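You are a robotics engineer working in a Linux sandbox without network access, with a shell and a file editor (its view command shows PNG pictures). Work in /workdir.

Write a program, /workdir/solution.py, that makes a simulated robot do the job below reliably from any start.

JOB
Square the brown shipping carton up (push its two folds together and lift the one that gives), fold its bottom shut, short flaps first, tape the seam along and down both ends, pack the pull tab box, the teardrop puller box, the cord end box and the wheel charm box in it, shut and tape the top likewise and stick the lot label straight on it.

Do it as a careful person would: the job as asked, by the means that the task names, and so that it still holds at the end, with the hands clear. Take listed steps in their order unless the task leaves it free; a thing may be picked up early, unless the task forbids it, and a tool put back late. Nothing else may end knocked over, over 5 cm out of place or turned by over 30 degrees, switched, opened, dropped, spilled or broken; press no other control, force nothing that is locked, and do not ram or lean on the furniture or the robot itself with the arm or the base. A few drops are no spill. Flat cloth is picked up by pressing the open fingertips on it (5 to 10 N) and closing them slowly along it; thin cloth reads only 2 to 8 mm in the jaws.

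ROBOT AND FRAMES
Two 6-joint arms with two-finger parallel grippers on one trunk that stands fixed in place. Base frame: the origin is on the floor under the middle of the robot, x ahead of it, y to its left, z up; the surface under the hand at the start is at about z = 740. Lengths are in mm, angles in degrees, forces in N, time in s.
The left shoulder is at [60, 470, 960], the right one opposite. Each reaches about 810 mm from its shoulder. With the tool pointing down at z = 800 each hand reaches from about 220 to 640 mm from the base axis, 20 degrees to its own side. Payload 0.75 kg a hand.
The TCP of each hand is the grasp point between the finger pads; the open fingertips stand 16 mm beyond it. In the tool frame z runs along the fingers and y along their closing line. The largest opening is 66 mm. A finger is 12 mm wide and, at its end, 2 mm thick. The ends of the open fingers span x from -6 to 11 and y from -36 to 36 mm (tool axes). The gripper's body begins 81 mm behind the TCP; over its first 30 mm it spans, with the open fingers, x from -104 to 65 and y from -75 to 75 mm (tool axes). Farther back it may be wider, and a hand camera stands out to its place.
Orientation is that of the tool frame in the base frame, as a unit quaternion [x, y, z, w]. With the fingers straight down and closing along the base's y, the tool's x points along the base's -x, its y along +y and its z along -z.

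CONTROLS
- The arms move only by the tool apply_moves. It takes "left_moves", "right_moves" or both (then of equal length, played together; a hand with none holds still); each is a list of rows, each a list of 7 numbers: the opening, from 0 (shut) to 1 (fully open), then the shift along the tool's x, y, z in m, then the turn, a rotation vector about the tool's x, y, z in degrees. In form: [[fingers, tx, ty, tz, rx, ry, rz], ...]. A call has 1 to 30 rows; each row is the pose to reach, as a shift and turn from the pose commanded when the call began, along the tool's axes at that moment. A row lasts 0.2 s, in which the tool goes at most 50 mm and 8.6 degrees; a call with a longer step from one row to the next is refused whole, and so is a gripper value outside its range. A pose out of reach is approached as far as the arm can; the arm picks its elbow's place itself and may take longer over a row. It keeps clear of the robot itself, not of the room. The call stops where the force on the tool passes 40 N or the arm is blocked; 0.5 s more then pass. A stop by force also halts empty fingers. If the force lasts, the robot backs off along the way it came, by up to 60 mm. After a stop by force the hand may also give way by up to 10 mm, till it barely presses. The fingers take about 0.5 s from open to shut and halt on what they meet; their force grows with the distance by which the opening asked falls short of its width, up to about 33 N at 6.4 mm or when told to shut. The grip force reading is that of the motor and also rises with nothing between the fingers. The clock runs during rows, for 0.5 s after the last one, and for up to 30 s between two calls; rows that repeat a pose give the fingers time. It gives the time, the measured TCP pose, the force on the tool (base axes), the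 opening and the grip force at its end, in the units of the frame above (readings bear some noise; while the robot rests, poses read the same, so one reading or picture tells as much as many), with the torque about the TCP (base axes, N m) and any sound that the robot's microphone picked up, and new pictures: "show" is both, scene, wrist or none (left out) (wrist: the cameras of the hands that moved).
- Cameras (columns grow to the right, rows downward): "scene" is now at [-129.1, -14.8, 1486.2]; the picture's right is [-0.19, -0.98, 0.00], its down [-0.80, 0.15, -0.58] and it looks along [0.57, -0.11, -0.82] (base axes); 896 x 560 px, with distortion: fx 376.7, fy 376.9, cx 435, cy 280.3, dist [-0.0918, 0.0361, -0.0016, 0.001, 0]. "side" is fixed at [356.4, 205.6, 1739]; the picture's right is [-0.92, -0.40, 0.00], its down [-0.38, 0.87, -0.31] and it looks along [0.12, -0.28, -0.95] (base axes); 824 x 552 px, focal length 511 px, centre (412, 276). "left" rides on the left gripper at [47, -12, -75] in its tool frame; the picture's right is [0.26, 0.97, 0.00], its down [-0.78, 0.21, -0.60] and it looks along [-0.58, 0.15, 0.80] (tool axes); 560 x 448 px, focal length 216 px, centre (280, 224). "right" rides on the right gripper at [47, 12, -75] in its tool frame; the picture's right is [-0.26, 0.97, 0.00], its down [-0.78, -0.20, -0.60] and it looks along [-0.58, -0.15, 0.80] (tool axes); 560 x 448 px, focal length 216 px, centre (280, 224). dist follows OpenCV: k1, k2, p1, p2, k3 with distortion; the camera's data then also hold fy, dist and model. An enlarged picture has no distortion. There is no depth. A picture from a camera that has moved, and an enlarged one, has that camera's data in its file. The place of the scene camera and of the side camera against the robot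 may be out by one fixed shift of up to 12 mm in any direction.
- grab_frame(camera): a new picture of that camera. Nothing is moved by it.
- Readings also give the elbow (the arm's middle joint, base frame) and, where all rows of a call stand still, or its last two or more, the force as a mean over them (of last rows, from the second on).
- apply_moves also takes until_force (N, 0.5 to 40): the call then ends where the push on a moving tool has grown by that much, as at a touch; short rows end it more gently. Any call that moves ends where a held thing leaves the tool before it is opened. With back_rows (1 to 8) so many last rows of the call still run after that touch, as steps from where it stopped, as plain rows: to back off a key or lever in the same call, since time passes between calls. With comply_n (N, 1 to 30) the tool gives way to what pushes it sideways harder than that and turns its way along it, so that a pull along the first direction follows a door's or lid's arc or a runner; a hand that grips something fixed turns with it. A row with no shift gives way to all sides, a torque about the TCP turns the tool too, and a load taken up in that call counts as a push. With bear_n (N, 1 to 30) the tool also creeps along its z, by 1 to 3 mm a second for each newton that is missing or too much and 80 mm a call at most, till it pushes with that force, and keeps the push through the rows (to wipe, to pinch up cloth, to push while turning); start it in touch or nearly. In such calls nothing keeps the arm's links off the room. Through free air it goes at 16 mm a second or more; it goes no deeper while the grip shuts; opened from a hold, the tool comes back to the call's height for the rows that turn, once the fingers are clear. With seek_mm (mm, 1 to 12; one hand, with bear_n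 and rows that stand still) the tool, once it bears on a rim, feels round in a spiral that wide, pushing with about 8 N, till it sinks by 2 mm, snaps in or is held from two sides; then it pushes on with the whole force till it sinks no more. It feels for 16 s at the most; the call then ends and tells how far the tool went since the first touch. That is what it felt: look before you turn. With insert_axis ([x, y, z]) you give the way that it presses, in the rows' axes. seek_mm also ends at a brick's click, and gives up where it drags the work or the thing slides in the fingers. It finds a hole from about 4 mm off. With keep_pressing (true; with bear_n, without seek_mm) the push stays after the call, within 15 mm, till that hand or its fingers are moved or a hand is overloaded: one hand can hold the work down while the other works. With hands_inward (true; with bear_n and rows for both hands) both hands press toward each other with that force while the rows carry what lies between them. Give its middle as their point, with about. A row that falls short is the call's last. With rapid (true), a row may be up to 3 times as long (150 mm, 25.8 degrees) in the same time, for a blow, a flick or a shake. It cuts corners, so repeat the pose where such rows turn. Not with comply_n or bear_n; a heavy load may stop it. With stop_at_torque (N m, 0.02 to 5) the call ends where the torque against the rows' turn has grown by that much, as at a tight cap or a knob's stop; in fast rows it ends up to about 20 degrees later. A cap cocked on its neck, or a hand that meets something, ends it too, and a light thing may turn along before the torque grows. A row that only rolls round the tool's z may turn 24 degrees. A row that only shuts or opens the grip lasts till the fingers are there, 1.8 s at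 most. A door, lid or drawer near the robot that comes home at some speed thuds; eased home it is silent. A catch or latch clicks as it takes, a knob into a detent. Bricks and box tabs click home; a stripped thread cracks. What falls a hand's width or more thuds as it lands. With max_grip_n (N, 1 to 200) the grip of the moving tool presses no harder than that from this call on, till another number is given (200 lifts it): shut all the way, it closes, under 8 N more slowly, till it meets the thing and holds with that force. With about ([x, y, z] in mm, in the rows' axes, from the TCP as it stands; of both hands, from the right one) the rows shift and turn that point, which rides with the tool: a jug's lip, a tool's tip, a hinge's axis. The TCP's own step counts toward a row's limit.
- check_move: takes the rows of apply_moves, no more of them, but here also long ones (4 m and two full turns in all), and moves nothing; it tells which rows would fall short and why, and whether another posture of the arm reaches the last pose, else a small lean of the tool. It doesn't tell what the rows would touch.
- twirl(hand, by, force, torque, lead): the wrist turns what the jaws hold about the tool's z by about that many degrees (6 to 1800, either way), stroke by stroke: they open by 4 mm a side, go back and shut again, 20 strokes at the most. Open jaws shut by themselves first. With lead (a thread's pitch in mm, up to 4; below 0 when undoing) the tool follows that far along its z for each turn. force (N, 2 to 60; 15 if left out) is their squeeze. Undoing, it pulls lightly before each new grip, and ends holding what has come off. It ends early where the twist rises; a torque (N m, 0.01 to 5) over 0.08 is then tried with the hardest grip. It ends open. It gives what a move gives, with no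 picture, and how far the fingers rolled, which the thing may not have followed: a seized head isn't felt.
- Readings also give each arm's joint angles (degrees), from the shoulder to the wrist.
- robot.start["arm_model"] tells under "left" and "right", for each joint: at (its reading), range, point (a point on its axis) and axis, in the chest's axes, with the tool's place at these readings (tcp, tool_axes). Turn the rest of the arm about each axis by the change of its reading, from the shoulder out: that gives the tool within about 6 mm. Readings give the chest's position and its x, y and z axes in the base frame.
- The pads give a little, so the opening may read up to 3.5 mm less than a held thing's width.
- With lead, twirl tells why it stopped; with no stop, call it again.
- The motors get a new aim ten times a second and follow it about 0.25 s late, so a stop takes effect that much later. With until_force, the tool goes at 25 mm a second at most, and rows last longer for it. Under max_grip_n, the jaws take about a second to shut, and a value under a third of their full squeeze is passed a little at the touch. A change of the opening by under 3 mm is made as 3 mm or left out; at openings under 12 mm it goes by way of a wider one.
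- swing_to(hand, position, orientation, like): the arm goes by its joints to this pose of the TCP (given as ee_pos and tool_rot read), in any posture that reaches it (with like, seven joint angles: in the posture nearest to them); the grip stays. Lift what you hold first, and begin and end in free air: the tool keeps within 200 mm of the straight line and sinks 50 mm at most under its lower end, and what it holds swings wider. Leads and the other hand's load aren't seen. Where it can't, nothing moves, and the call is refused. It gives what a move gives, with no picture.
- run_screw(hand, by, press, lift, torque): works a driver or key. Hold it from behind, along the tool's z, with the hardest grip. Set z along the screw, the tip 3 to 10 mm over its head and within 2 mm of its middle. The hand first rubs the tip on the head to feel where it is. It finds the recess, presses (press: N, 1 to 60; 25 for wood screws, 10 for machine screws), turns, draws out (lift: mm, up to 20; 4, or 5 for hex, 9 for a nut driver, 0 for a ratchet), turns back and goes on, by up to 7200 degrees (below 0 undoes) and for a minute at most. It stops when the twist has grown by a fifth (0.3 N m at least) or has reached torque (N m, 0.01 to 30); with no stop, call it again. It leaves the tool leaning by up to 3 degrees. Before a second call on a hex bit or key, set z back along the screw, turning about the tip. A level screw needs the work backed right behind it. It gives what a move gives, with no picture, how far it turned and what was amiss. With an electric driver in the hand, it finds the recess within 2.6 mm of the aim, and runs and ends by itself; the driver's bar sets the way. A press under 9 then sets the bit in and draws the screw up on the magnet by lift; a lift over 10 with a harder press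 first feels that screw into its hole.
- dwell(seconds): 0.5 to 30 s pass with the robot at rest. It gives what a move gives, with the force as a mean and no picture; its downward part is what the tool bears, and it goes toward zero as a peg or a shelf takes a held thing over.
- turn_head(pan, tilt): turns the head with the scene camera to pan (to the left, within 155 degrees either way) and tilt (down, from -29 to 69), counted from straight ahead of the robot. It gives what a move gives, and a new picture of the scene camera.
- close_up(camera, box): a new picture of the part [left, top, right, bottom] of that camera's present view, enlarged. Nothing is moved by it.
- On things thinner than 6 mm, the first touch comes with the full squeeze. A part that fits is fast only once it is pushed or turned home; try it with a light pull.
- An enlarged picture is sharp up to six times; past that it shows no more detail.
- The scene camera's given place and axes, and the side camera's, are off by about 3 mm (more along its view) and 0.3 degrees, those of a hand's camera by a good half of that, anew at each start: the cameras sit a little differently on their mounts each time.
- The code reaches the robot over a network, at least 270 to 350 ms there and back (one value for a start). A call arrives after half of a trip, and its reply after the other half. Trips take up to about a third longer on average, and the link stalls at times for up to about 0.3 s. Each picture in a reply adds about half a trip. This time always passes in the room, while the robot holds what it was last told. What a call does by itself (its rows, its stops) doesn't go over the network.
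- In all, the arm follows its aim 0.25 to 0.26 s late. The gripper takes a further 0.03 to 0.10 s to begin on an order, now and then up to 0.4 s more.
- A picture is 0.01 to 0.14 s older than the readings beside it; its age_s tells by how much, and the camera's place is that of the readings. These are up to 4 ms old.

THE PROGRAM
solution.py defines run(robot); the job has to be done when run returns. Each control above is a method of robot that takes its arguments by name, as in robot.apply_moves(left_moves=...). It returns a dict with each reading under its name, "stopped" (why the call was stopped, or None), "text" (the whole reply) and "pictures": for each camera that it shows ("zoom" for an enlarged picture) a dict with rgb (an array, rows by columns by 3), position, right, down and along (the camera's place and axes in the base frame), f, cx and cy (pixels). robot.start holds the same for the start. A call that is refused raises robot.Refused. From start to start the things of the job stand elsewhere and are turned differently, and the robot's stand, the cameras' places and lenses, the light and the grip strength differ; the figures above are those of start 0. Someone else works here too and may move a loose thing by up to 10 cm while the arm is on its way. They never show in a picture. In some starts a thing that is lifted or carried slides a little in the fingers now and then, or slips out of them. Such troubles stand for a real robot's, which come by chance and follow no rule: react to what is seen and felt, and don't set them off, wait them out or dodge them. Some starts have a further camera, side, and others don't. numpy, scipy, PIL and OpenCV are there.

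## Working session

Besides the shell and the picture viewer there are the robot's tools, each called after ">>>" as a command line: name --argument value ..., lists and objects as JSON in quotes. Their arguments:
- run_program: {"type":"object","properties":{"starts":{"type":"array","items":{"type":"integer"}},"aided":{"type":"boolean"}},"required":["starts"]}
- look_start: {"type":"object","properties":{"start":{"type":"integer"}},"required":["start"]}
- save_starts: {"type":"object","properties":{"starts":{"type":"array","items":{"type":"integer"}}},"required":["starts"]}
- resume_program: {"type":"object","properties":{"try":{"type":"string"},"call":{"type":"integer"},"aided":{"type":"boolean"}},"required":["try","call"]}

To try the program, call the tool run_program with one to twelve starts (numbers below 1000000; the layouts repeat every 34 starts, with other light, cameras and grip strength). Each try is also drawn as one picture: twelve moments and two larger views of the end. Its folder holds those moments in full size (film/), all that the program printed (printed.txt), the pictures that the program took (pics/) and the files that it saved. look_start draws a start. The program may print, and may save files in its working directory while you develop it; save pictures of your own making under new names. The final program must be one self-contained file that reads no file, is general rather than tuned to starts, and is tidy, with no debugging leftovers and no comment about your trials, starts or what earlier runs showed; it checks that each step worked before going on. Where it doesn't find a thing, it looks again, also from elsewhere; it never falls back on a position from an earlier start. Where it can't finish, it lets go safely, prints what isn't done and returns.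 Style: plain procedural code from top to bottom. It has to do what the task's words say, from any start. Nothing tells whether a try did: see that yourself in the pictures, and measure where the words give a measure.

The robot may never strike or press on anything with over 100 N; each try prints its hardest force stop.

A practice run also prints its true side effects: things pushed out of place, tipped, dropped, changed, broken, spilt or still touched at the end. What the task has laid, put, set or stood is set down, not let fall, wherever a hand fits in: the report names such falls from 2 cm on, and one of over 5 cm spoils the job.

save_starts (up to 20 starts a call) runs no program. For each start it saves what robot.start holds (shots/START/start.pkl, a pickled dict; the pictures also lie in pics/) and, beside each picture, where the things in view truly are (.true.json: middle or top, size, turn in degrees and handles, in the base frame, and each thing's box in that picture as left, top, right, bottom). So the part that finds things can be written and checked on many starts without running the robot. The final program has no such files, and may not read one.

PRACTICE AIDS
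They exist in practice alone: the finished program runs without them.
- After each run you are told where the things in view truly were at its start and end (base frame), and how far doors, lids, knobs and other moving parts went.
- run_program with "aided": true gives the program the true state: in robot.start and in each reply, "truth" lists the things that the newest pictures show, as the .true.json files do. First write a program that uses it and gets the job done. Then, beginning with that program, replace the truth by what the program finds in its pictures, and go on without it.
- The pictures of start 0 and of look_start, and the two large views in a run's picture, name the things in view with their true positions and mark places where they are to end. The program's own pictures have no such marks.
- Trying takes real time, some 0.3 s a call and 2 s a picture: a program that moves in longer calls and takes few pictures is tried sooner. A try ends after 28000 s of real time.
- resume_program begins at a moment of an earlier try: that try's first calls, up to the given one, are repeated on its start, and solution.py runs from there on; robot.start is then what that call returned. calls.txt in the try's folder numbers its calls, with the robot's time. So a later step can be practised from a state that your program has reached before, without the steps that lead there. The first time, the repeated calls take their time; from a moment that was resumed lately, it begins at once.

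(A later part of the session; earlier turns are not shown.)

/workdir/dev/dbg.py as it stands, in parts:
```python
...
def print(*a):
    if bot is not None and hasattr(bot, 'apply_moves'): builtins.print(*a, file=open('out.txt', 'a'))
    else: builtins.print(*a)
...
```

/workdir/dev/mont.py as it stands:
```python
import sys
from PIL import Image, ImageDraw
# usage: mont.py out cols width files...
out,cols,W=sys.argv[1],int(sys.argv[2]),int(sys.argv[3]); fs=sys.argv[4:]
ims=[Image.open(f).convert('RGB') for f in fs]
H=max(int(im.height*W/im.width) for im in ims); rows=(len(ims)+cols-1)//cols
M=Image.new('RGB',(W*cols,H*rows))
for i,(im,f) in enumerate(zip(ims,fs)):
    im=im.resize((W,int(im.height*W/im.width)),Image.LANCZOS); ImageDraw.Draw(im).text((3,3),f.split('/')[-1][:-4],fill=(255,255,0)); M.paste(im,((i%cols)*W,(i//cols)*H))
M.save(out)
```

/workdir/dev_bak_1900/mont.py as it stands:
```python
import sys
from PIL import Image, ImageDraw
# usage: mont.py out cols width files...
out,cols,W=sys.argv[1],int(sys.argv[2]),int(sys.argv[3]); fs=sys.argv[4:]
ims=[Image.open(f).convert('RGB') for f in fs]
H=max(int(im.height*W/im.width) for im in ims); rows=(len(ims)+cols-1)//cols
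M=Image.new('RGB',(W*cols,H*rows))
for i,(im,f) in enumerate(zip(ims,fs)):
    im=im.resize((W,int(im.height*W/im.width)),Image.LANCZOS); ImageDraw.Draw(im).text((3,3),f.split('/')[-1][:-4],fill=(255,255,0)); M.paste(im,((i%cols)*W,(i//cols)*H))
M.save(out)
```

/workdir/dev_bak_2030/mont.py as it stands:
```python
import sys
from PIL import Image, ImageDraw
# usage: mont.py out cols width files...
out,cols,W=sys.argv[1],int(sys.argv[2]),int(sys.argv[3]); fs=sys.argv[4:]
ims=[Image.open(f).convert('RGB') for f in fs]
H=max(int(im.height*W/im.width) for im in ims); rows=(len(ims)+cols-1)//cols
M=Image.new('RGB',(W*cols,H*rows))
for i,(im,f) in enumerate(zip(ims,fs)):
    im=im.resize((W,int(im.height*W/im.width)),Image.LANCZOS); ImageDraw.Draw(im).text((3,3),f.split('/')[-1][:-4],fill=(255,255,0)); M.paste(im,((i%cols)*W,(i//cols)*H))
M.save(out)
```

```bash
cd /workdir && awk '$1>=1298 && $1<=1400' runs/102_start83/log.txt | awk '!s[$0]++' | cut -c1-250 | sed 's/tape_up:1414 //; s/l \[.*| r/r/' | head -22; awk '$2>=1280 && $2<=1300' runs/102_start83/calls.txt; grep -m3 "passed its limit" runs/102_start83/out.txt; awk '$1>=1356 && $1<=1400' runs/102_start79/log.txt | awk '!s[$0]++' | cut -c1-220
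```

```text
1298 tape_seam:1388 r [356 40 807] e[3.7 4.7 5.7] r[0 -1 1] F[-3 -16 1] w21.7 q[83 56 63 -113 62 -108]
1312 let_go:1666 put_gun_down:1311 r [306 141 910] e[-1.8 3.8 4.4] r[1 -1 1] F[-4 -16 2] w21.7 q[83 56 71 -116 64 -93]
1312 let_go:1666 put_gun_down:1311 r [306 141 910] e[-1.8 3.8 4.4] r[1 -1 1] F[-4 -16 2] w21.7 q[83 56 71 -116 64 -93]
1327 let_go:1666 put_gun_down:1311 r [304 134 913] e[-2.8 4 4.4] r[0 -1 1] F[-1 -4 -0] w21.7 q[83 54 74 -118 65 -88]
1327 let_go:1666 put_gun_down:1311 r [304 134 913] e[-2.8 4 4.4] r[0 -1 1] F[-1 -4 -0] w21.7 q[83 54 74 -118 65 -88]
1341 let_go:1666 put_gun_down:1311 r [307 129 921] e[-1.9 3.6 4.1] r[0 -1 1] F[-2 -12 3] w21.7 q[82 52 76 -118 65 -84]
1341 let_go:1666 put_gun_down:1311 r [307 129 921] e[-1.9 3.6 4.1] r[0 -1 1] F[-2 -12 3] w21.7 q[82 52 76 -118 65 -84]
1355 let_go:1666 put_gun_down:1311 r [317 122 934] e[-1.8 3.3 4.2] r[0 -1 1] F[-2 -15 2] w21.7 q[81 50 76 -116 64 -80]
1355 let_go:1666 put_gun_down:1311 r [317 122 934] e[-1.8 3.3 4.2] r[0 -1 1] F[-2 -15 2] w21.7 q[81 50 76 -116 64 -80]
1370 let_go:1666 put_gun_down:1311 r [325 117 957] e[-1.8 3 2.2] r[-0 -1 1] F[-3 -12 1] w21.7 q[81 48 76 -113 64 -80]
1370 let_go:1666 put_gun_down:1311 r [325 117 957] e[-1.8 3 2.2] r[-0 -1 1] F[-3 -12 1] w21.7 q[81 48 76 -113 64 -80]
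1373 let_go:1683 r [284 99 1000] e[-1 0.7 1.8] r[0 0 0] F[1 -1 -7] w34.9 q[85 39 84 -108 67 -83]
1379 tape_up:1407 let_go:1683 l [444 68 1000] e[1 1.5 2.4] r[0 -0 0] F[3 -2 -5] w36.2 q[29 35 61 50 83 -104]
1382 tape_up:1408 rest:825 r [283 99 1002] e[-0.2 1 -1.6] r[-0 0 0] F[-0 -4 3] w34.9 q[85 39 84 -108 66 -83]
1392 tape_up:1408 rest:826 r [240 -520 1040] e[0.7 0.1 0.7] r[0 -0 0] F[-5 2 -7] w34.9 q[-16 -33 123 0 89 -16]
1394 tape_up:1412 hold_shut:1127 l [240 520 1040] e[-1.4 0.1 -0 ] r[0 0 0] F[5 1 2] w36.2 q[-15 -33 121 -0 92 -15]
782 1280.4 s apply_moves
783 1281.7 s apply_moves
784 1282.0 s grab_frame
785 1282.5 s grab_frame
786 1284.7 s apply_moves
787 1285.8 s swing_to
788 1287.0 s swing_to
789 1288.7 s apply_moves
790 1289.8 s swing_to
791 1290.8 s swing_to
792 1292.5 s apply_moves
793 1293.5 s swing_to
794 1294.6 s swing_to
795 1296.2 s apply_moves
796 1297.2 s swing_to
797 1298.3 s swing_to
798 1299.8 s apply_moves
   >> stopped in row 5 (right hand): the force on the tool passed its limit at 40 N (the readings are from after the stop); the commanded pose is now the measured one
   >> stopped in row 2 (right hand): the force on the tool passed its limit at 40 N (the readings are from after the stop); the commanded pose is now the measured one
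   >> stopped in row 2 (right hand): the force on the tool passed its limit at 40 N (the readings are from after the stop); the commanded pose is now the measured one
1360 label_carton:1641 take_label:1557 hover:886 l [240 520 1050] e[0.8 -0 1.5] r[0 -0 -0] F[-3 -1 -4] w23.2 q[-15 -32 120 -0 92 -15]
1371 label_carton:1641 take_label:1557 hover:887 l [505 56 885] e[0.5 -1.4 0.2] r[-0 0 -0] F[0 -2 4] w39.3 q[59 47 75 -78 60 -156]
1384 label_carton:1641 take_label:1558 l [539 64 825] e[-3.9 -24 47.5] r[-3 -3 -2] F[-17 15 33] w39.3 q[58 52 68 -83 57 -153] | r [240 -520 1040] e[-0.9 -1.8 -1.2] r[-0 0 -0] F[3 0 -0] w52.6 q[-17 -35 125 -0 90 -17]
1384 label_carton:1641 take_label:1558 l [539 64 825] e[-3.9 -24 47.5] r[-3 -3 -2] F[-17 15 33] w39.3 q[58 52 68 -83 57 -153]
1392 label_carton:1641 take_label:1559 settle:318 l [534 41 873] e[0.1 0.5 0.7] r[-0 -0 0] F[10 -14 -8] w39.3 q[58 52 69 -84 57 -150] | r [239 -522 1038] e[-0.3 -0.7 -0.1] r[-0 0 -0] F[4 0 4] w52.6 q[-17 -35 125 -0 90 -1
1392 label_carton:1641 take_label:1559 settle:318 l [534 41 873] e[0.1 0.5 0.7] r[-0 -0 0] F[10 -14 -8] w39.3 q[58 52 69 -84 57 -150]
1396 let_go:1683 l [492 37 1000] e[-0.9 -0.9 1.1] r[-0 -0 0] F[2 -1 -7] w52.4 q[62 37 71 -75 64 -164] | r [239 -522 1038] e[-0.4 -0.4 -0.3] r[-0 0 -0] F[2 -2 2] w65.7 q[-17 -35 125 -0 90 -17]
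1399 label_carton:1637 label_on_carton:1626 rest:825 l [492 36 1001] e[-0.1 -0 2.6] r[-0 -0 -0] F[8 -12 -3] w52.4 q[62 37 71 -75 64 -164]
```

```bash
cd /workdir && ls runs/102_start83/film; ls runs/102_start83/pics | grep -E "^78[3-6]"; python3 - <<'E'
from PIL import Image
import glob
ims=[Image.open(f) for f in sorted(glob.glob('/workdir/runs/102_start83/pics/78[45]_*.png'))]
print([i.size for i in ims])
a=Image.open('/workdir/runs/102_start83/film/09_1282s.png'); print(a.size)
W,H=a.size
a.crop((int(W*.1),int(H*.25),int(W*.6),int(H*.8))).resize((1100,int(1100*H*.55/(W*.5)))).save('/workdir/v/a.png')
E
```

```text
00_0s.png
01_916s.png
02_1103s.png
03_1180s.png
04_1223s.png
05_1244s.png
06_1256s.png
07_1271s.png
08_1276s.png
09_1282s.png
10_1393s.png
11_1436s.png
783_right.json
783_right.png
784_scene.json
784_scene.png
786_scene.json
786_scene.png
[(896, 560)]
(640, 400)
```

View /workdir/v/a.png

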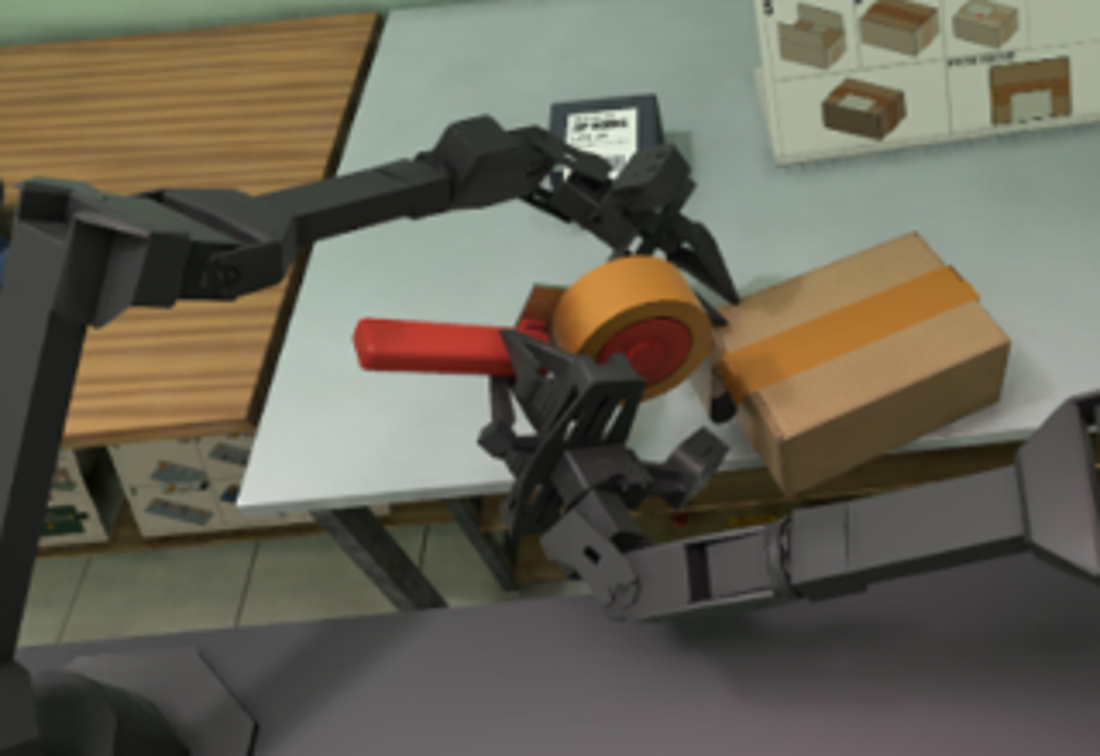

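```bash
cd /workdir && cat dev/win4.py; sed -n 1,40p dev/dry.py; python3 dev/mont.py v/a.png 2 700 runs/102_start83/pics/783_right.png runs/102_start83/pics/786_scene.png
```

```text
import sys,pickle,numpy as np
exec(open('/workdir/dev/win.py').read().split("if __name__")[0])
d=D2(st); d.on=False
for h in HANDS: restart(h)
def seg(a0,a1,b0,b1):
    A=between(a0[None],a1[None],np.linspace(0,1,40)[:,None]);B=between(b0[None],b1[None],np.linspace(0,1,60)[:,None])
    D=np.linalg.norm(A[:,None]-B[None],axis=2); i,j=np.unravel_index(D.argmin(),D.shape); return D.min(),i/39,j/59,A[i]-B[j]
def clear(pose,top,lam,hold=(62,55),lean=50,ang=38.5,skew=None,site_yaw=20,roll=0):
    s,c=stand_at(vec(pose)); gun['slip']=vec(0,0,0,0,lam,0); gun['skew']=np.clip(19-pose[2],0,3.5) if skew is None else skew
    away=rz(site_yaw+ang)@vec(0,0,0)+rz(site_yaw+ang)[:,0]; R=leaning(-away,lean,rz(roll)@np.cross(away,UP)); p=on(*hold,top+4)-R@TIP
    q=posture('left',p,R); pts=forward('left',q)[2]; out=[]
    for x,z,a in ((92,12,46),(136,12,44),(148,-12,49),(136,-10,36),(126,-20,34),(126,-60,34),(126,-52,72),(150,50,75)):
        Rg=gun_leaning(a); cont=in_hand(ROLLER_ON_GUN,gun['slip']); pg=on(x,0,top+z)-Rg@cont
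        H=in_hand(vec([(-150,-18,767),(-30,-18,767)]),gun['slip'])@Rg.T+pg
        out.append(seg(H[0],H[1],pts[2],pts[4]))
    return out,q,pts,H
if __name__=='__main__':
  for pose in ((379,-89,15.9),(373,-96,17.4),(376,-90,17.6),(370,-92,18.1),(371,-91,19.4),(376,-94,20.4),(378,-94,23)):
    for top in (909,836):
      out,q,pts,H=clear(pose,top,-4); print(pose,top,[round(o[0]) for o in out],out[3][1:],q.round(),pts[2].round(),pts[4].round())
"""dry.py [start]: plays solution.py on a kinematic stand-in; prints per-call joint margins where they are poor"""
import sys,pickle,builtins,traceback,numpy as np
G={'__name__':'sol'}; exec(compile(open('/workdir/solution.py').read(),'solution.py','exec'),G); globals().update({k:v for k,v in G.items() if k not in('print','__name__')})
VERB='-v' in sys.argv
sys.path.insert(0,'/workdir/dev'); from sweep import cloud; CL=cloud(.5)[::3]
class Dry:
    class Refused(Exception): pass
    def __init__(s,st):
        s.start=st; s.q={h:vec(st[h+'_joint angles'])[JOINTS] for h in HANDS}; s.t=0; s.g={h:1 for h in HANDS}; s.cmd={}
        start_arms(s)
    def reply(s):
        r={'stopped':None,'text':'heard: rip','time':s.t,'chest position':s.start['chest position']}
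        for h in HANDS:
            p,R=forward(h,s.q[h])[:2]
            r.update({h+'_ee_pos':p,h+'_tool_rot':Rotation.from_matrix(R).as_quat(),h+'_joint angles':np.insert(s.q[h],2,0),h+'_wrist_force':np.zeros(3),h+'_torque':np.zeros(3),h+'_gripper_width':max(66*s.g[h],51 if getattr(s,'grip',0)==14 and h=='left' else 21 if arm[h]['contact'] is G['MIDDLE'] else .3 if h=='left' else 3),h+'_gripper_force':0})
        return r
    def line(s): return ' '.join([f'{f.name}:{f.lineno}' for f in traceback.extract_stack() if f.filename=='solution.py' and f.lineno>OFFS and f.name not in('run','job','both','attempt')][-2:])
    def apply_moves(s,**k):
        s.grip=k.get('max_grip_n',getattr(s,'grip',0))
        for h in HANDS:
            if h+'_moves' not in k: continue
            p0,R0=s.cmd[h]; Q=[s.q[h]]; miss=0
            for r in k[h+'_moves']:
                s.cmd[h]=p0+R0@vec(r[1:4])*1000,R0@rot(r[4:]); s.g[h]=r[0]; q,m=inverse(h,*s.cmd[h],Q[-1]); Q.append(q); miss=max(miss,m)
            Q=vec(Q); s.q[h]=Q[-1]; lo,hi=arm[h]['range']; mar=np.minimum(Q-lo,hi-Q).min(0); jump=np.abs(np.diff(Q,axis=0)).max()
            bad=[f'miss {miss:.0f}']*int(miss>1)+[f'elbow {Q[:,2].min():.0f}']*int(Q[:,2].min()<38)+[f'pitch {np.abs(Q[:,4]).min():.0f}']*int(np.abs(Q[:,4]).min()<13)+[f'j{mar.argmin()} margin {mar.min():.0f}']*int(mar.min()<5)+[f'jump {jump:.0f}']*int(jump>22)
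            P=np.vstack([CL@(R0@rot(r[4:])).T+p0+R0@vec(r[1:4])*1000 for r in k[h+'_moves']]); P=P[P[:,2]<843]; bad+=[f'plate {P[:,0].min():.0f}'] if len(P) and P[:,0].min()<183 else []
            if arm[h]['holds']=='tape gun':
                zz=[-(R0@rot(r[4:]))[2,2] for r in k[h+'_moves'] if (p0+R0@vec(r[1:4])*1000)[2]>850]; bad+=[f'steep {max(zz):.2f}'] if zz and max(zz)>.52 else []
            bad+=[f"fore {np.abs(Q[:,3]).max():.0f}"]*int(np.abs(Q[:,3]).max()>166)
            if bad or VERB: print('L',s.line(),h[0],aim(h).round(),Q[-1].round(),*bad)
        s.t+=.2*len(r)+1; return s.reply()
    def swing_to(s,hand,position,orientation,like=None):
        s.cmd[hand]=vec(position),Rotation.from_quat(orientation).as_matrix(); s.q[hand],m=inverse(hand,*s.cmd[hand],vec(like)[JOINTS])
        if m>1 or VERB: print('L',s.line(),'swing',hand,s.q[hand].round(),round(m))
        return s.reply()
    def turn_head(s,**k): return s.start
    def dwell(s,seconds): return s.reply()
OFFS=open('/workdir/solution.py').read().split('# ---- end of aids')[0].count('\n')+1+(2 if 'STATES' in G else 0)
G['DRY']=True; G['calibrate']=lambda:None; G['print']=lambda *a:None
```

View /workdir/v/a.png

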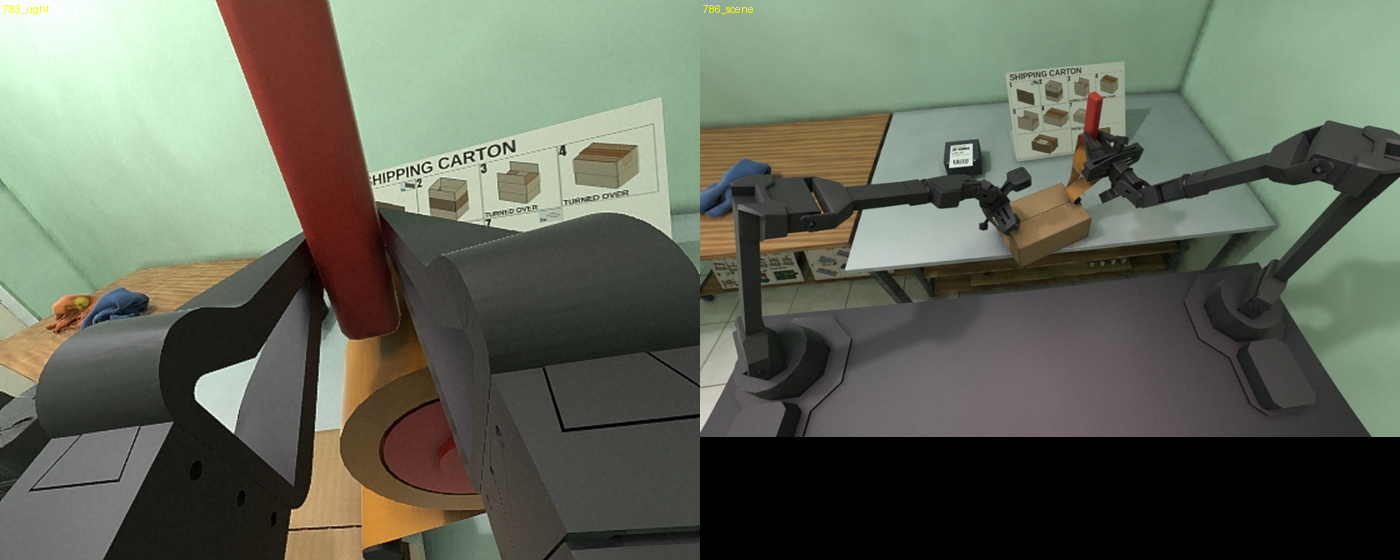

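```bash
cd /workdir && ls && wc -l dev/*.py && cat k.sh r.sh b.sh
```

```text
__pycache__
b.sh
dev
dev_bak_1400
dev_bak_1700
dev_bak_1900
dev_bak_2030
k.sh
l.sh
o.sh
pics
r.sh
runs
shots
solution.py
start0
v
     1 dev/_state.py
    30 dev/c1.py
    39 dev/c2.py
    55 dev/cal1.py
   359 dev/core.py
   170 dev/dbg.py
    67 dev/dry.py
    13 dev/e1.py
    14 dev/e10.py
    16 dev/e11.py
    19 dev/e12.py
    26 dev/e13.py
    29 dev/e14.py
    33 dev/e15.py
    35 dev/e16.py
    33 dev/e17.py
    27 dev/e18.py
    18 dev/e19.py
    14 dev/e2.py
     7 dev/e20.py
    37 dev/e21.py
    15 dev/e22.py
     9 dev/e23.py
     9 dev/e24.py
    14 dev/e25.py
     7 dev/e26.py
    25 dev/e27.py
    18 dev/e28.py
    26 dev/e29.py
    17 dev/e3.py
    20 dev/e30.py
    38 dev/e31.py
    26 dev/e32.py
    32 dev/e33.py
    16 dev/e34.py
    12 dev/e35.py
    38 dev/e36.py
    27 dev/e37.py
    14 dev/e38.py
    21 dev/e39.py
    18 dev/e4.py
     8 dev/e40.py
    32 dev/e41.py
    16 dev/e42.py
    15 dev/e5.py
    20 dev/e6.py
    43 dev/e7.py
    16 dev/e8.py
    39 dev/e9.py
    11 dev/ed.py
    23 dev/final.py
   290 dev/find.py
    18 dev/fitk.py
    31 dev/fric.py
     4 dev/head.py
    14 dev/kin.py
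    20 dev/lay.py
   137 dev/lib0.py
    14 dev/m1.py
    53 dev/m2.py
    62 dev/main.py
    10 dev/mont.py
    12 dev/off.py
    17 dev/offl.py
    30 dev/ol.py
   501 dev/prep.py
    18 dev/rect.py
    28 dev/srch.py
    27 dev/srch2.py
    42 dev/srch3.py
   709 dev/steps.py
    11 dev/sweep.py
    48 dev/t1.py
    14 dev/t10.py
    32 dev/t11.py
    13 dev/t12.py
    10 dev/t13.py
    11 dev/t14.py
    10 dev/t15.py
    18 dev/t16.py
     9 dev/t17.py
     7 dev/t18.py
    16 dev/t19.py
    14 dev/t2.py
    11 dev/t20.py
     9 dev/t21.py
    10 dev/t22.py
    13 dev/t23.py
    19 dev/t24.py
    14 dev/t25.py
    19 dev/t26.py
    19 dev/t27.py
    23 dev/t3.py
    11 dev/t4.py
    14 dev/t5.py
    21 dev/t6.py
    23 dev/t7.py
    14 dev/t8.py
    12 dev/t9.py
    20 dev/tail.py
     7 dev/tp.py
   172 dev/vision.py
   119 dev/vision0.py
    30 dev/win.py
    19 dev/win2.py
    18 dev/win3.py
    20 dev/win4.py
    19 dev/win5.py
    15 dev/x1.py
  4588 total
#!/bin/bash
# k.sh run from [to]
./l.sh "$@" | sed -E 's/ (bbf|fbf|lbf|rbf)=90//g; s/ (btf|ftf|ltf|rtf)=90//g; s/ \| L \[[^]]*\]//'
#!/bin/bash
# r.sh [UNTIL=stage] run:mark ... : build solution.py for resumes at these marks; prints the call numbers
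cd /workdir
python3 - "$@" > dev/_state.py <<'P'
import sys,glob,json
S=[]
for a in sys.argv[1:]:
    if '=' in a: print('%s=%r'%tuple(a.split('='))); continue
    run,mk=a.split(':'); d=sorted(glob.glob(f'/workdir/runs/{run}*'),key=len)[0]
    L=[l for l in open(d+'/marks.txt') if l.split()[0]==mk][-1]; st=json.loads(L.split(' ',1)[1]); S.append(st)
    print(d.split('/')[-1],[l.strip() for l in open(d+'/calls.txt') if 'dwell' in l and abs(float(l.split()[1])-st['time'])<.6],file=sys.stderr)
print('STATES=%r'%S)
P
./b.sh _state vision find steps prep main tail
#!/bin/bash
# b.sh files... : build solution.py from core + dbg + given dev files
cd /workdir; f=""; for x in "$@"; do f="$f dev/$x.py"; done; cat dev/core.py dev/dbg.py $f > solution.py; python3 -m py_compile solution.py
```

```bash
cd /workdir && cat dev/head.py dev/core.py
```

```text
"""Squares a flat carton up, shuts and tapes its bottom, packs four boxes, shuts and tapes its top, and labels it.

Lengths are in mm, angles in degrees and forces in N, in the base frame. A pose on the table is (x, y, yaw).
"""
import re
from functools import partial

import numpy as np
import cv2
from scipy.spatial.transform import Rotation

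HANDS = ('left', 'right')
JOINTS = [0, 1, 3, 4, 5, 6]
TABLE = 740.0
FULL_STRETCH = 592

# Joint servos: stiffness (N m / rad), droop under the arm's weight (deg / N m), friction band (deg).
STIFFNESS = np.array([65, 265, 230, 10, 37, 10.0])
DROOP = np.array([0, .11, .11, .35, .15, 0])
FRICTION = np.array([.13, .25, .48, .2, .25, .24])
FRICTION_PER_LOAD = np.array([0, .055, 0, .1, .1, 0])

bot = None
arm = {}
latest = {}


class Trouble(Exception):
    """A step did not go as planned."""


# ---------------------------------------------------------------- geometry

def vec(*a):
    return np.array(a if len(a) > 1 else a[0], float)


def unit(v):
    return vec(v) / np.linalg.norm(v)


def rot(v):
    return Rotation.from_rotvec(np.radians(vec(v))).as_matrix()


def rotvec(R):
    return np.degrees(Rotation.from_matrix(R).as_rotvec())


def rx(a):
    return rot([a, 0, 0])


def ry(a):
    return rot([0, a, 0])


def rz(a):
    return vec([cosd(a), -sind(a), 0], [sind(a), cosd(a), 0], [0, 0, 1])


def axes(z, y):
    """Tool orientation with the fingers along z and the closing line nearest to y."""
    z = unit(z)
    y = unit(vec(y) - z * (vec(y) @ z))
    return np.column_stack([np.cross(y, z), y, z])


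def between(start, goal, f):
    return vec(start) + (vec(goal) - start) * f


def sind(a):
    return np.sin(np.radians(a))


def cosd(a):
    return np.cos(np.radians(a))


DOWN = axes([0, 0, -1], [0, 1, 0])
UP = vec(0, 0, 1)


# ---------------------------------------------------------------- arms

def forward(h, q):
    """Tool place, tool axes, and the joints' points and axes at these true joint angles."""
    a = arm[h]
    R, t, points, lines = np.eye(3), a['chest'].copy(), [], []
    for c, u, K, angle in zip(a['points'], a['axes'], a['cross'], np.radians(q - a['zero'])):
        points.append(R @ c + t)
        lines.append(R @ u)
        Q = np.eye(3) + np.sin(angle) * K + (1 - np.cos(angle)) * K @ K
        t = t + R @ (c - Q @ c)
        R = R @ Q
    return R @ a['tcp'] + t, R @ a['tool'], vec(points), vec(lines)


def joint_step(state, p, R):
    """Joint change (deg) that takes the arm from this state toward a pose, and how far off it is."""
    p0, R0, points, lines = state
    miss = np.r_[p - p0, np.radians(rotvec(R @ R0.T)) * 200]
    J = np.vstack([np.cross(lines, p0 - points).T, lines.T * 200])
    return np.degrees(J.T @ np.linalg.solve(J @ J.T + 30 * np.eye(6), miss)), np.linalg.norm(miss)


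def inverse(h, p, R, q):
    for _ in range(25):
        step, miss = joint_step(forward(h, q), p, R)
        if miss < .1:
            break
        q = np.clip(q + step * min(1, 15 / np.abs(step).max()), *arm[h]['range'] + arm[h]['offset'])
    return q, miss


def posture(h, p, R):
    """Joint angles for a tool pose, with the wrist bent the usual way."""
    wrist = p - 200 * R[:, 2] - arm[h]['shoulder']
    waist = np.degrees(np.arctan2(wrist[1], wrist[0])) * arm[h]['axes'][0][2]
    found = [inverse(h, p, R, vec(waist, 15, 90, forearm, 60, roll)) for forearm in (0, -100, 100) for roll in (0, -120, 120)]
    return min(found, key=lambda f: max(f[1], .5) + 5 * (f[0][4] < 0))[0]


def weight_torque(p, R, points, lines):
    torque = np.cross(lines, p - 120 * R[:, 2] - points)[:, 2] * .012
    torque[:3] += np.cross(lines, (points[2] + points[4]) / 2 - points)[:3, 2] * .01
    torque[1] += np.cross(lines[1], points[2] - points[1])[2] * .008
    return torque


def command_for(h, p, R, push):
    """The pose to command so that the soft arm gets to (p, R) and pushes there with that force."""
    a = arm[h]
    q, _ = inverse(h, p, R, a['q'])
    a['side'] = np.clip(a['side'] + (q - a['q']) / .08, -1, 1)
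    a['trim'] *= np.exp(-np.abs(q - a['q']).max() / 40)
    a['q'] = q
    p0, R0, points, lines = forward(h, q)
    weight = weight_torque(p0, R0, points, lines)
    torque = np.cross(lines, p0 + R0 @ a['contact'] - points) @ push / 1000
    torque += np.cross(lines, p0 + R0 @ a['load_at'] - points)[:, 2] * a['load'] / 1000
    lead = DROOP * weight + a['side'] * (FRICTION + FRICTION_PER_LOAD * np.abs(weight))
    p1, R1, _, _ = forward(h, q - a['offset'] + lead + a['trim'] + np.degrees(torque / STIFFNESS))
    p, R = p + p1 - p0 - a['shift'], R1 @ R0.T @ R
    stretch = p - 200 * R[:, 2] - a['shoulder']
    return p - stretch * max(0, 1 - FULL_STRETCH / np.linalg.norm(stretch)), R


def take_readings(reply):
    """Notes a reply; the hands' poses are corrected by the joints' offsets and the arm's shift."""
    latest.clear()
    latest.update(reply)
    for h in HANDS:
        a = arm[h]
        a['read'] = vec(reply[h + '_ee_pos']), Rotation.from_quat(reply[h + '_tool_rot']).as_matrix()
        q = vec(reply[h + '_joint angles'])[JOINTS]
        (p0, R0, _, _), (p1, R1, _, _) = forward(h, q), forward(h, q + a['offset'])
        a.update(at=a['read'][0] + p1 - p0 + a['shift'], facing=R1 @ R0.T @ a['read'][1], angles=q + a['offset'],
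                 force=vec(reply[h + '_wrist_force']), width=reply[h + '_gripper_width'])
    return reply


def adopt(h):
    """Plan on from where the hand is read to be."""
    a = arm[h]
    a.update(p=a['at'].copy(), R=a['facing'].copy(), q=a['angles'].copy(), push=np.zeros(3),
             side=np.zeros(6), trim=np.zeros(6))


def restart(h):
    """Commands the pose where the hand is, so that the commanded pose is known again."""
    a = arm[h]
    for _ in range(3):
        adopt(h)
        p, R = a['sent'] = command_for(h, a['p'], a['R'], a['push'])
        try:
            take_readings(bot.swing_to(hand=h, position=p.tolist(), orientation=Rotation.from_matrix(R).as_quat().tolist(),
                                       like=list(map(float, latest[h + '_joint angles']))))
        except bot.Refused:
            break
        if not latest['stopped']:
            return
    a['sent'] = a['read']


def start_arms(robot):
    global bot
    bot = robot
    for h in HANDS:
        m = robot.start['arm_model'][h]
        pick = lambda key: vec([m[key][j] for j in JOINTS])
        lines = vec([unit(u) for u in pick('axis')])
        arm[h] = dict(chest=vec(robot.start['chest position']), points=pick('point'), axes=lines, zero=pick('at'),
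                      cross=[np.cross(np.eye(3), u) for u in lines], range=pick('range').T, tcp=vec(m['tcp']),
                      tool=vec(m['tool_axes']).T, contact=vec(2.5, 0, 16), load=0.0, load_at=np.zeros(3),
                      offset=np.zeros(6), shift=np.zeros(3), holds=None, g=min(1.0, robot.start[h + '_gripper_width'] / 66))
        arm[h]['shoulder'] = arm[h]['chest'] + arm[h]['points'][1]
    take_readings(robot.start)


def to(p=None, R=None, g=None, push=None):
    """A way point: place of the hand's contact point, orientation, opening and push. None keeps each as it is."""
    return p, R, g, push


def via(h, p, R, g=None):
    """Way points for a straight line on which the wrist's joints turn evenly."""
    a = arm[h]
    start, turn = aim(h), posture(h, vec(p) - R @ a['contact'], R) - a['q']
    parts, ways = int(max(np.abs(turn).max() / 15, np.linalg.norm(p - start) / 45)) + 1, []
    for f in np.arange(1, parts) / parts:
        q = a['q'] + turn * f
        for _ in range(5):
            place, facing, points, lines = forward(h, q)
            place = place + facing @ a['contact']
            q[:3] += np.degrees(np.linalg.solve(np.cross(lines[:3], place - points[:3]).T, between(start, p, f) - place)).clip(-15, 15)
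            q[2] = max(q[2], 45)
        ways.append(to(place, facing, g))
    return ways + [to(p, R, g)]


def aim(h):
    """Where the hand's contact point is meant to be."""
    return arm[h]['p'] + arm[h]['R'] @ arm[h]['contact']


def point(h):
    """Where the hand's contact point is read to be."""
    return arm[h]['at'] + arm[h]['facing'] @ arm[h]['contact']


def rows_needed(h, start, end):
    """The rows that a step takes. A stretched arm goes slowly, or its joints' friction would read as a collision."""
    was, now = (np.linalg.norm(pose[0] - 200 * pose[1][:, 2] - arm[h]['shoulder']) for pose in (start, end))
    return max(np.linalg.norm(end[0] - start[0]) / 48, np.linalg.norm(rotvec(start[1].T @ end[1])) / 8.4,
               abs(was - now) / np.interp(max(was, now), [490, 525, 550, 563, 580], [50, 20, 7, 3, 2]))


def send(rows, again=3, **options):
    """Plays rows of commanded poses, {hand: [(p, R, g)]}. It goes on after a stop that only a flap or a stretched arm causes."""
    fine = {h: [] for h in rows}
    before = {h: arm[h]['sent'] for h in rows}
    for i in range(len(next(iter(rows.values())))):
        parts = int(max(rows_needed(h, before[h], rows[h][i]) for h in rows)) + 1
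        for h in rows:
            (p0, R0), (p, R, g) = before[h], rows[h][i]
            fine[h] += [(p0 + (p - p0) * k / parts, R0 @ rot(rotvec(R0.T @ R) * k / parts), g) for k in range(1, parts + 1)]
            before[h] = p, R
    count = len(next(iter(fine.values())))
    for i in range(0, count, 30):
        moves = {}
        for h in fine:
            p0, R0 = arm[h]['sent']
            moves[h + '_moves'] = [list(map(float, np.r_[g, R0.T @ (p - p0) / 1000, rotvec(R0.T @ R)]))
                                   for p, R, g in fine[h][i:i + 30]]
            arm[h]['sent'] = fine[h][min(i + 30, count) - 1][:2]
        why = take_readings(bot.apply_moves(**moves, **options))['stopped']
        if not why and 'out of reach' not in latest['text']:
            continue
        plans = {h: dict(arm[h]) for h in HANDS}
        for h in HANDS:
            restart(h)
        stop = re.search(r'row (\d+) \((\w+) hand', why or '')
        require(stop, why or 'a pose was out of reach')
        a = arm[stop.group(2)]
        if 'left the tool' in why and a['holds']:
            lost = a['holds']
            a.update(holds=None, load=0.0)
            raise Trouble(f'the {lost} slipped out of the hand')
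        require(again and ('left the tool' in why or re.search('limit at 4[01] N', why) and a['angles'][2] < 92), why)
        done = i + int(stop.group(1)) - 1
        remaining = {h: fine[h][done:] if h in fine else [plans[h]['sent'] + (plans[h]['g'],)] * (count - done) for h in HANDS}
        for h in HANDS:
            arm[h].update({key: plans[h][key] for key in ('p', 'R', 'q', 'push', 'side', 'trim')})
        return send(remaining, again - 1, **options)


def move(left=None, right=None, step=35, turn=7, **options):
    """Takes the hands through their way points, leg by leg together; step and turn are per row."""
    ways = {h: w if isinstance(w, list) else [w] for h, w in zip(HANDS, (left, right)) if w is not None}
    rows = {h: [] for h in ways}
    for i in range(max(map(len, ways.values()))):
        legs, count = {}, 1
        for h in ways:
            a = arm[h]
            p, R, g, push = ways[h][i] if i < len(ways[h]) else to()
            shift = np.zeros(3) if p is None else vec(p) - aim(h)
            spin = np.zeros(3) if R is None else rotvec(a['R'].T @ R)
            more = np.zeros(3) if push is None else vec(push) - a['push']
            a['g'] = a['g'] if g is None else g
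            legs[h] = aim(h), shift, a['R'], spin, a['push'], more
            count = max(count, np.linalg.norm(shift) / step, np.linalg.norm(spin) / turn, np.linalg.norm(more) / 4)
        count = int(np.ceil(count - 1e-6))
        for h, (p, shift, R, spin, push, more) in legs.items():
            a = arm[h]
            for f in np.arange(1, count + 1) / count:
                a['R'] = R @ rot(spin * f)
                a['p'] = p + shift * f - a['R'] @ a['contact']
                a['push'] = push + more * f
                rows[h].append(command_for(h, a['p'], a['R'], a['push']) + (a['g'],))
    return send(rows, **options)


def go(h, ways, **options):
    return move(**{h: ways}, **options)


def settle(*hands, within=1.0, tries=3):
    """Trims the commands of free hands until the readings agree with the plan."""
    for _ in range(tries):
        off = [h for h in hands if np.linalg.norm(point(h) - aim(h)) > within]
        if not off:
            break
        for h in off:
            a = arm[h]
            points, lines = forward(h, a['angles'])[2:]
            miss, _ = joint_step((a['at'], a['facing'], points, lines), a['p'], a['R'])
            way = np.where(np.abs(miss) > .05, np.sign(miss), a['side'])
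            a['trim'] += np.clip(miss * np.where(way * a['side'] > .5, 1, .4), -3, 3)
            a['side'] = way
        move(**{h: [to(), to()] for h in off})


def give(h, direction):
    """Millimetres that the hand's contact point yields per newton along a direction."""
    p, R, points, lines = forward(h, arm[h]['q'])
    lever = np.cross(lines, p + R @ arm[h]['contact'] - points) @ direction
    return np.sum(lever ** 2 / STIFFNESS) / 1000


def feel(ways, reach=40, hold=3, firm=4.5):
    """Steps the hands on, {hand: direction}, until each meets something; it then rests there with a light push."""
    todo, gone, free = list(ways), dict.fromkeys(ways, 0), {}
    while todo and min(gone[h] for h in todo) < reach:
        steps = {h: np.clip(6 * give(h, ways[h]), 3, 8) for h in todo}
        move(**{h: to(aim(h) + steps[h] * ways[h]) for h in todo}, step=8)
        for h in list(todo):
            gone[h] += steps[h]
            force = -arm[h]['force'] @ ways[h]
            free[h] = min(free.get(h, 7), force) if h in free else np.clip(force, 2, 7)
            short = lag(h) @ ways[h]
            if force > max(free[h], 2) + firm and short > 0:
                todo.remove(h)
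                arm[h]['p'] = arm[h]['p'] - short * ways[h]
                arm[h]['q'] = inverse(h, arm[h]['p'], arm[h]['R'], arm[h]['q'])[0]
                arm[h]['push'] = hold * ways[h]
    move(**{h: to() for h in ways})
    return not todo


def require(condition, otherwise):
    if not condition:
        raise Trouble(otherwise)


def lag(h):
    """How far the hand's contact point is held back from its aim."""
    return aim(h) - point(h)


def heard(sound):
    return re.search(rf'heard:.*\b{sound}\b', latest['text']) is not None
```

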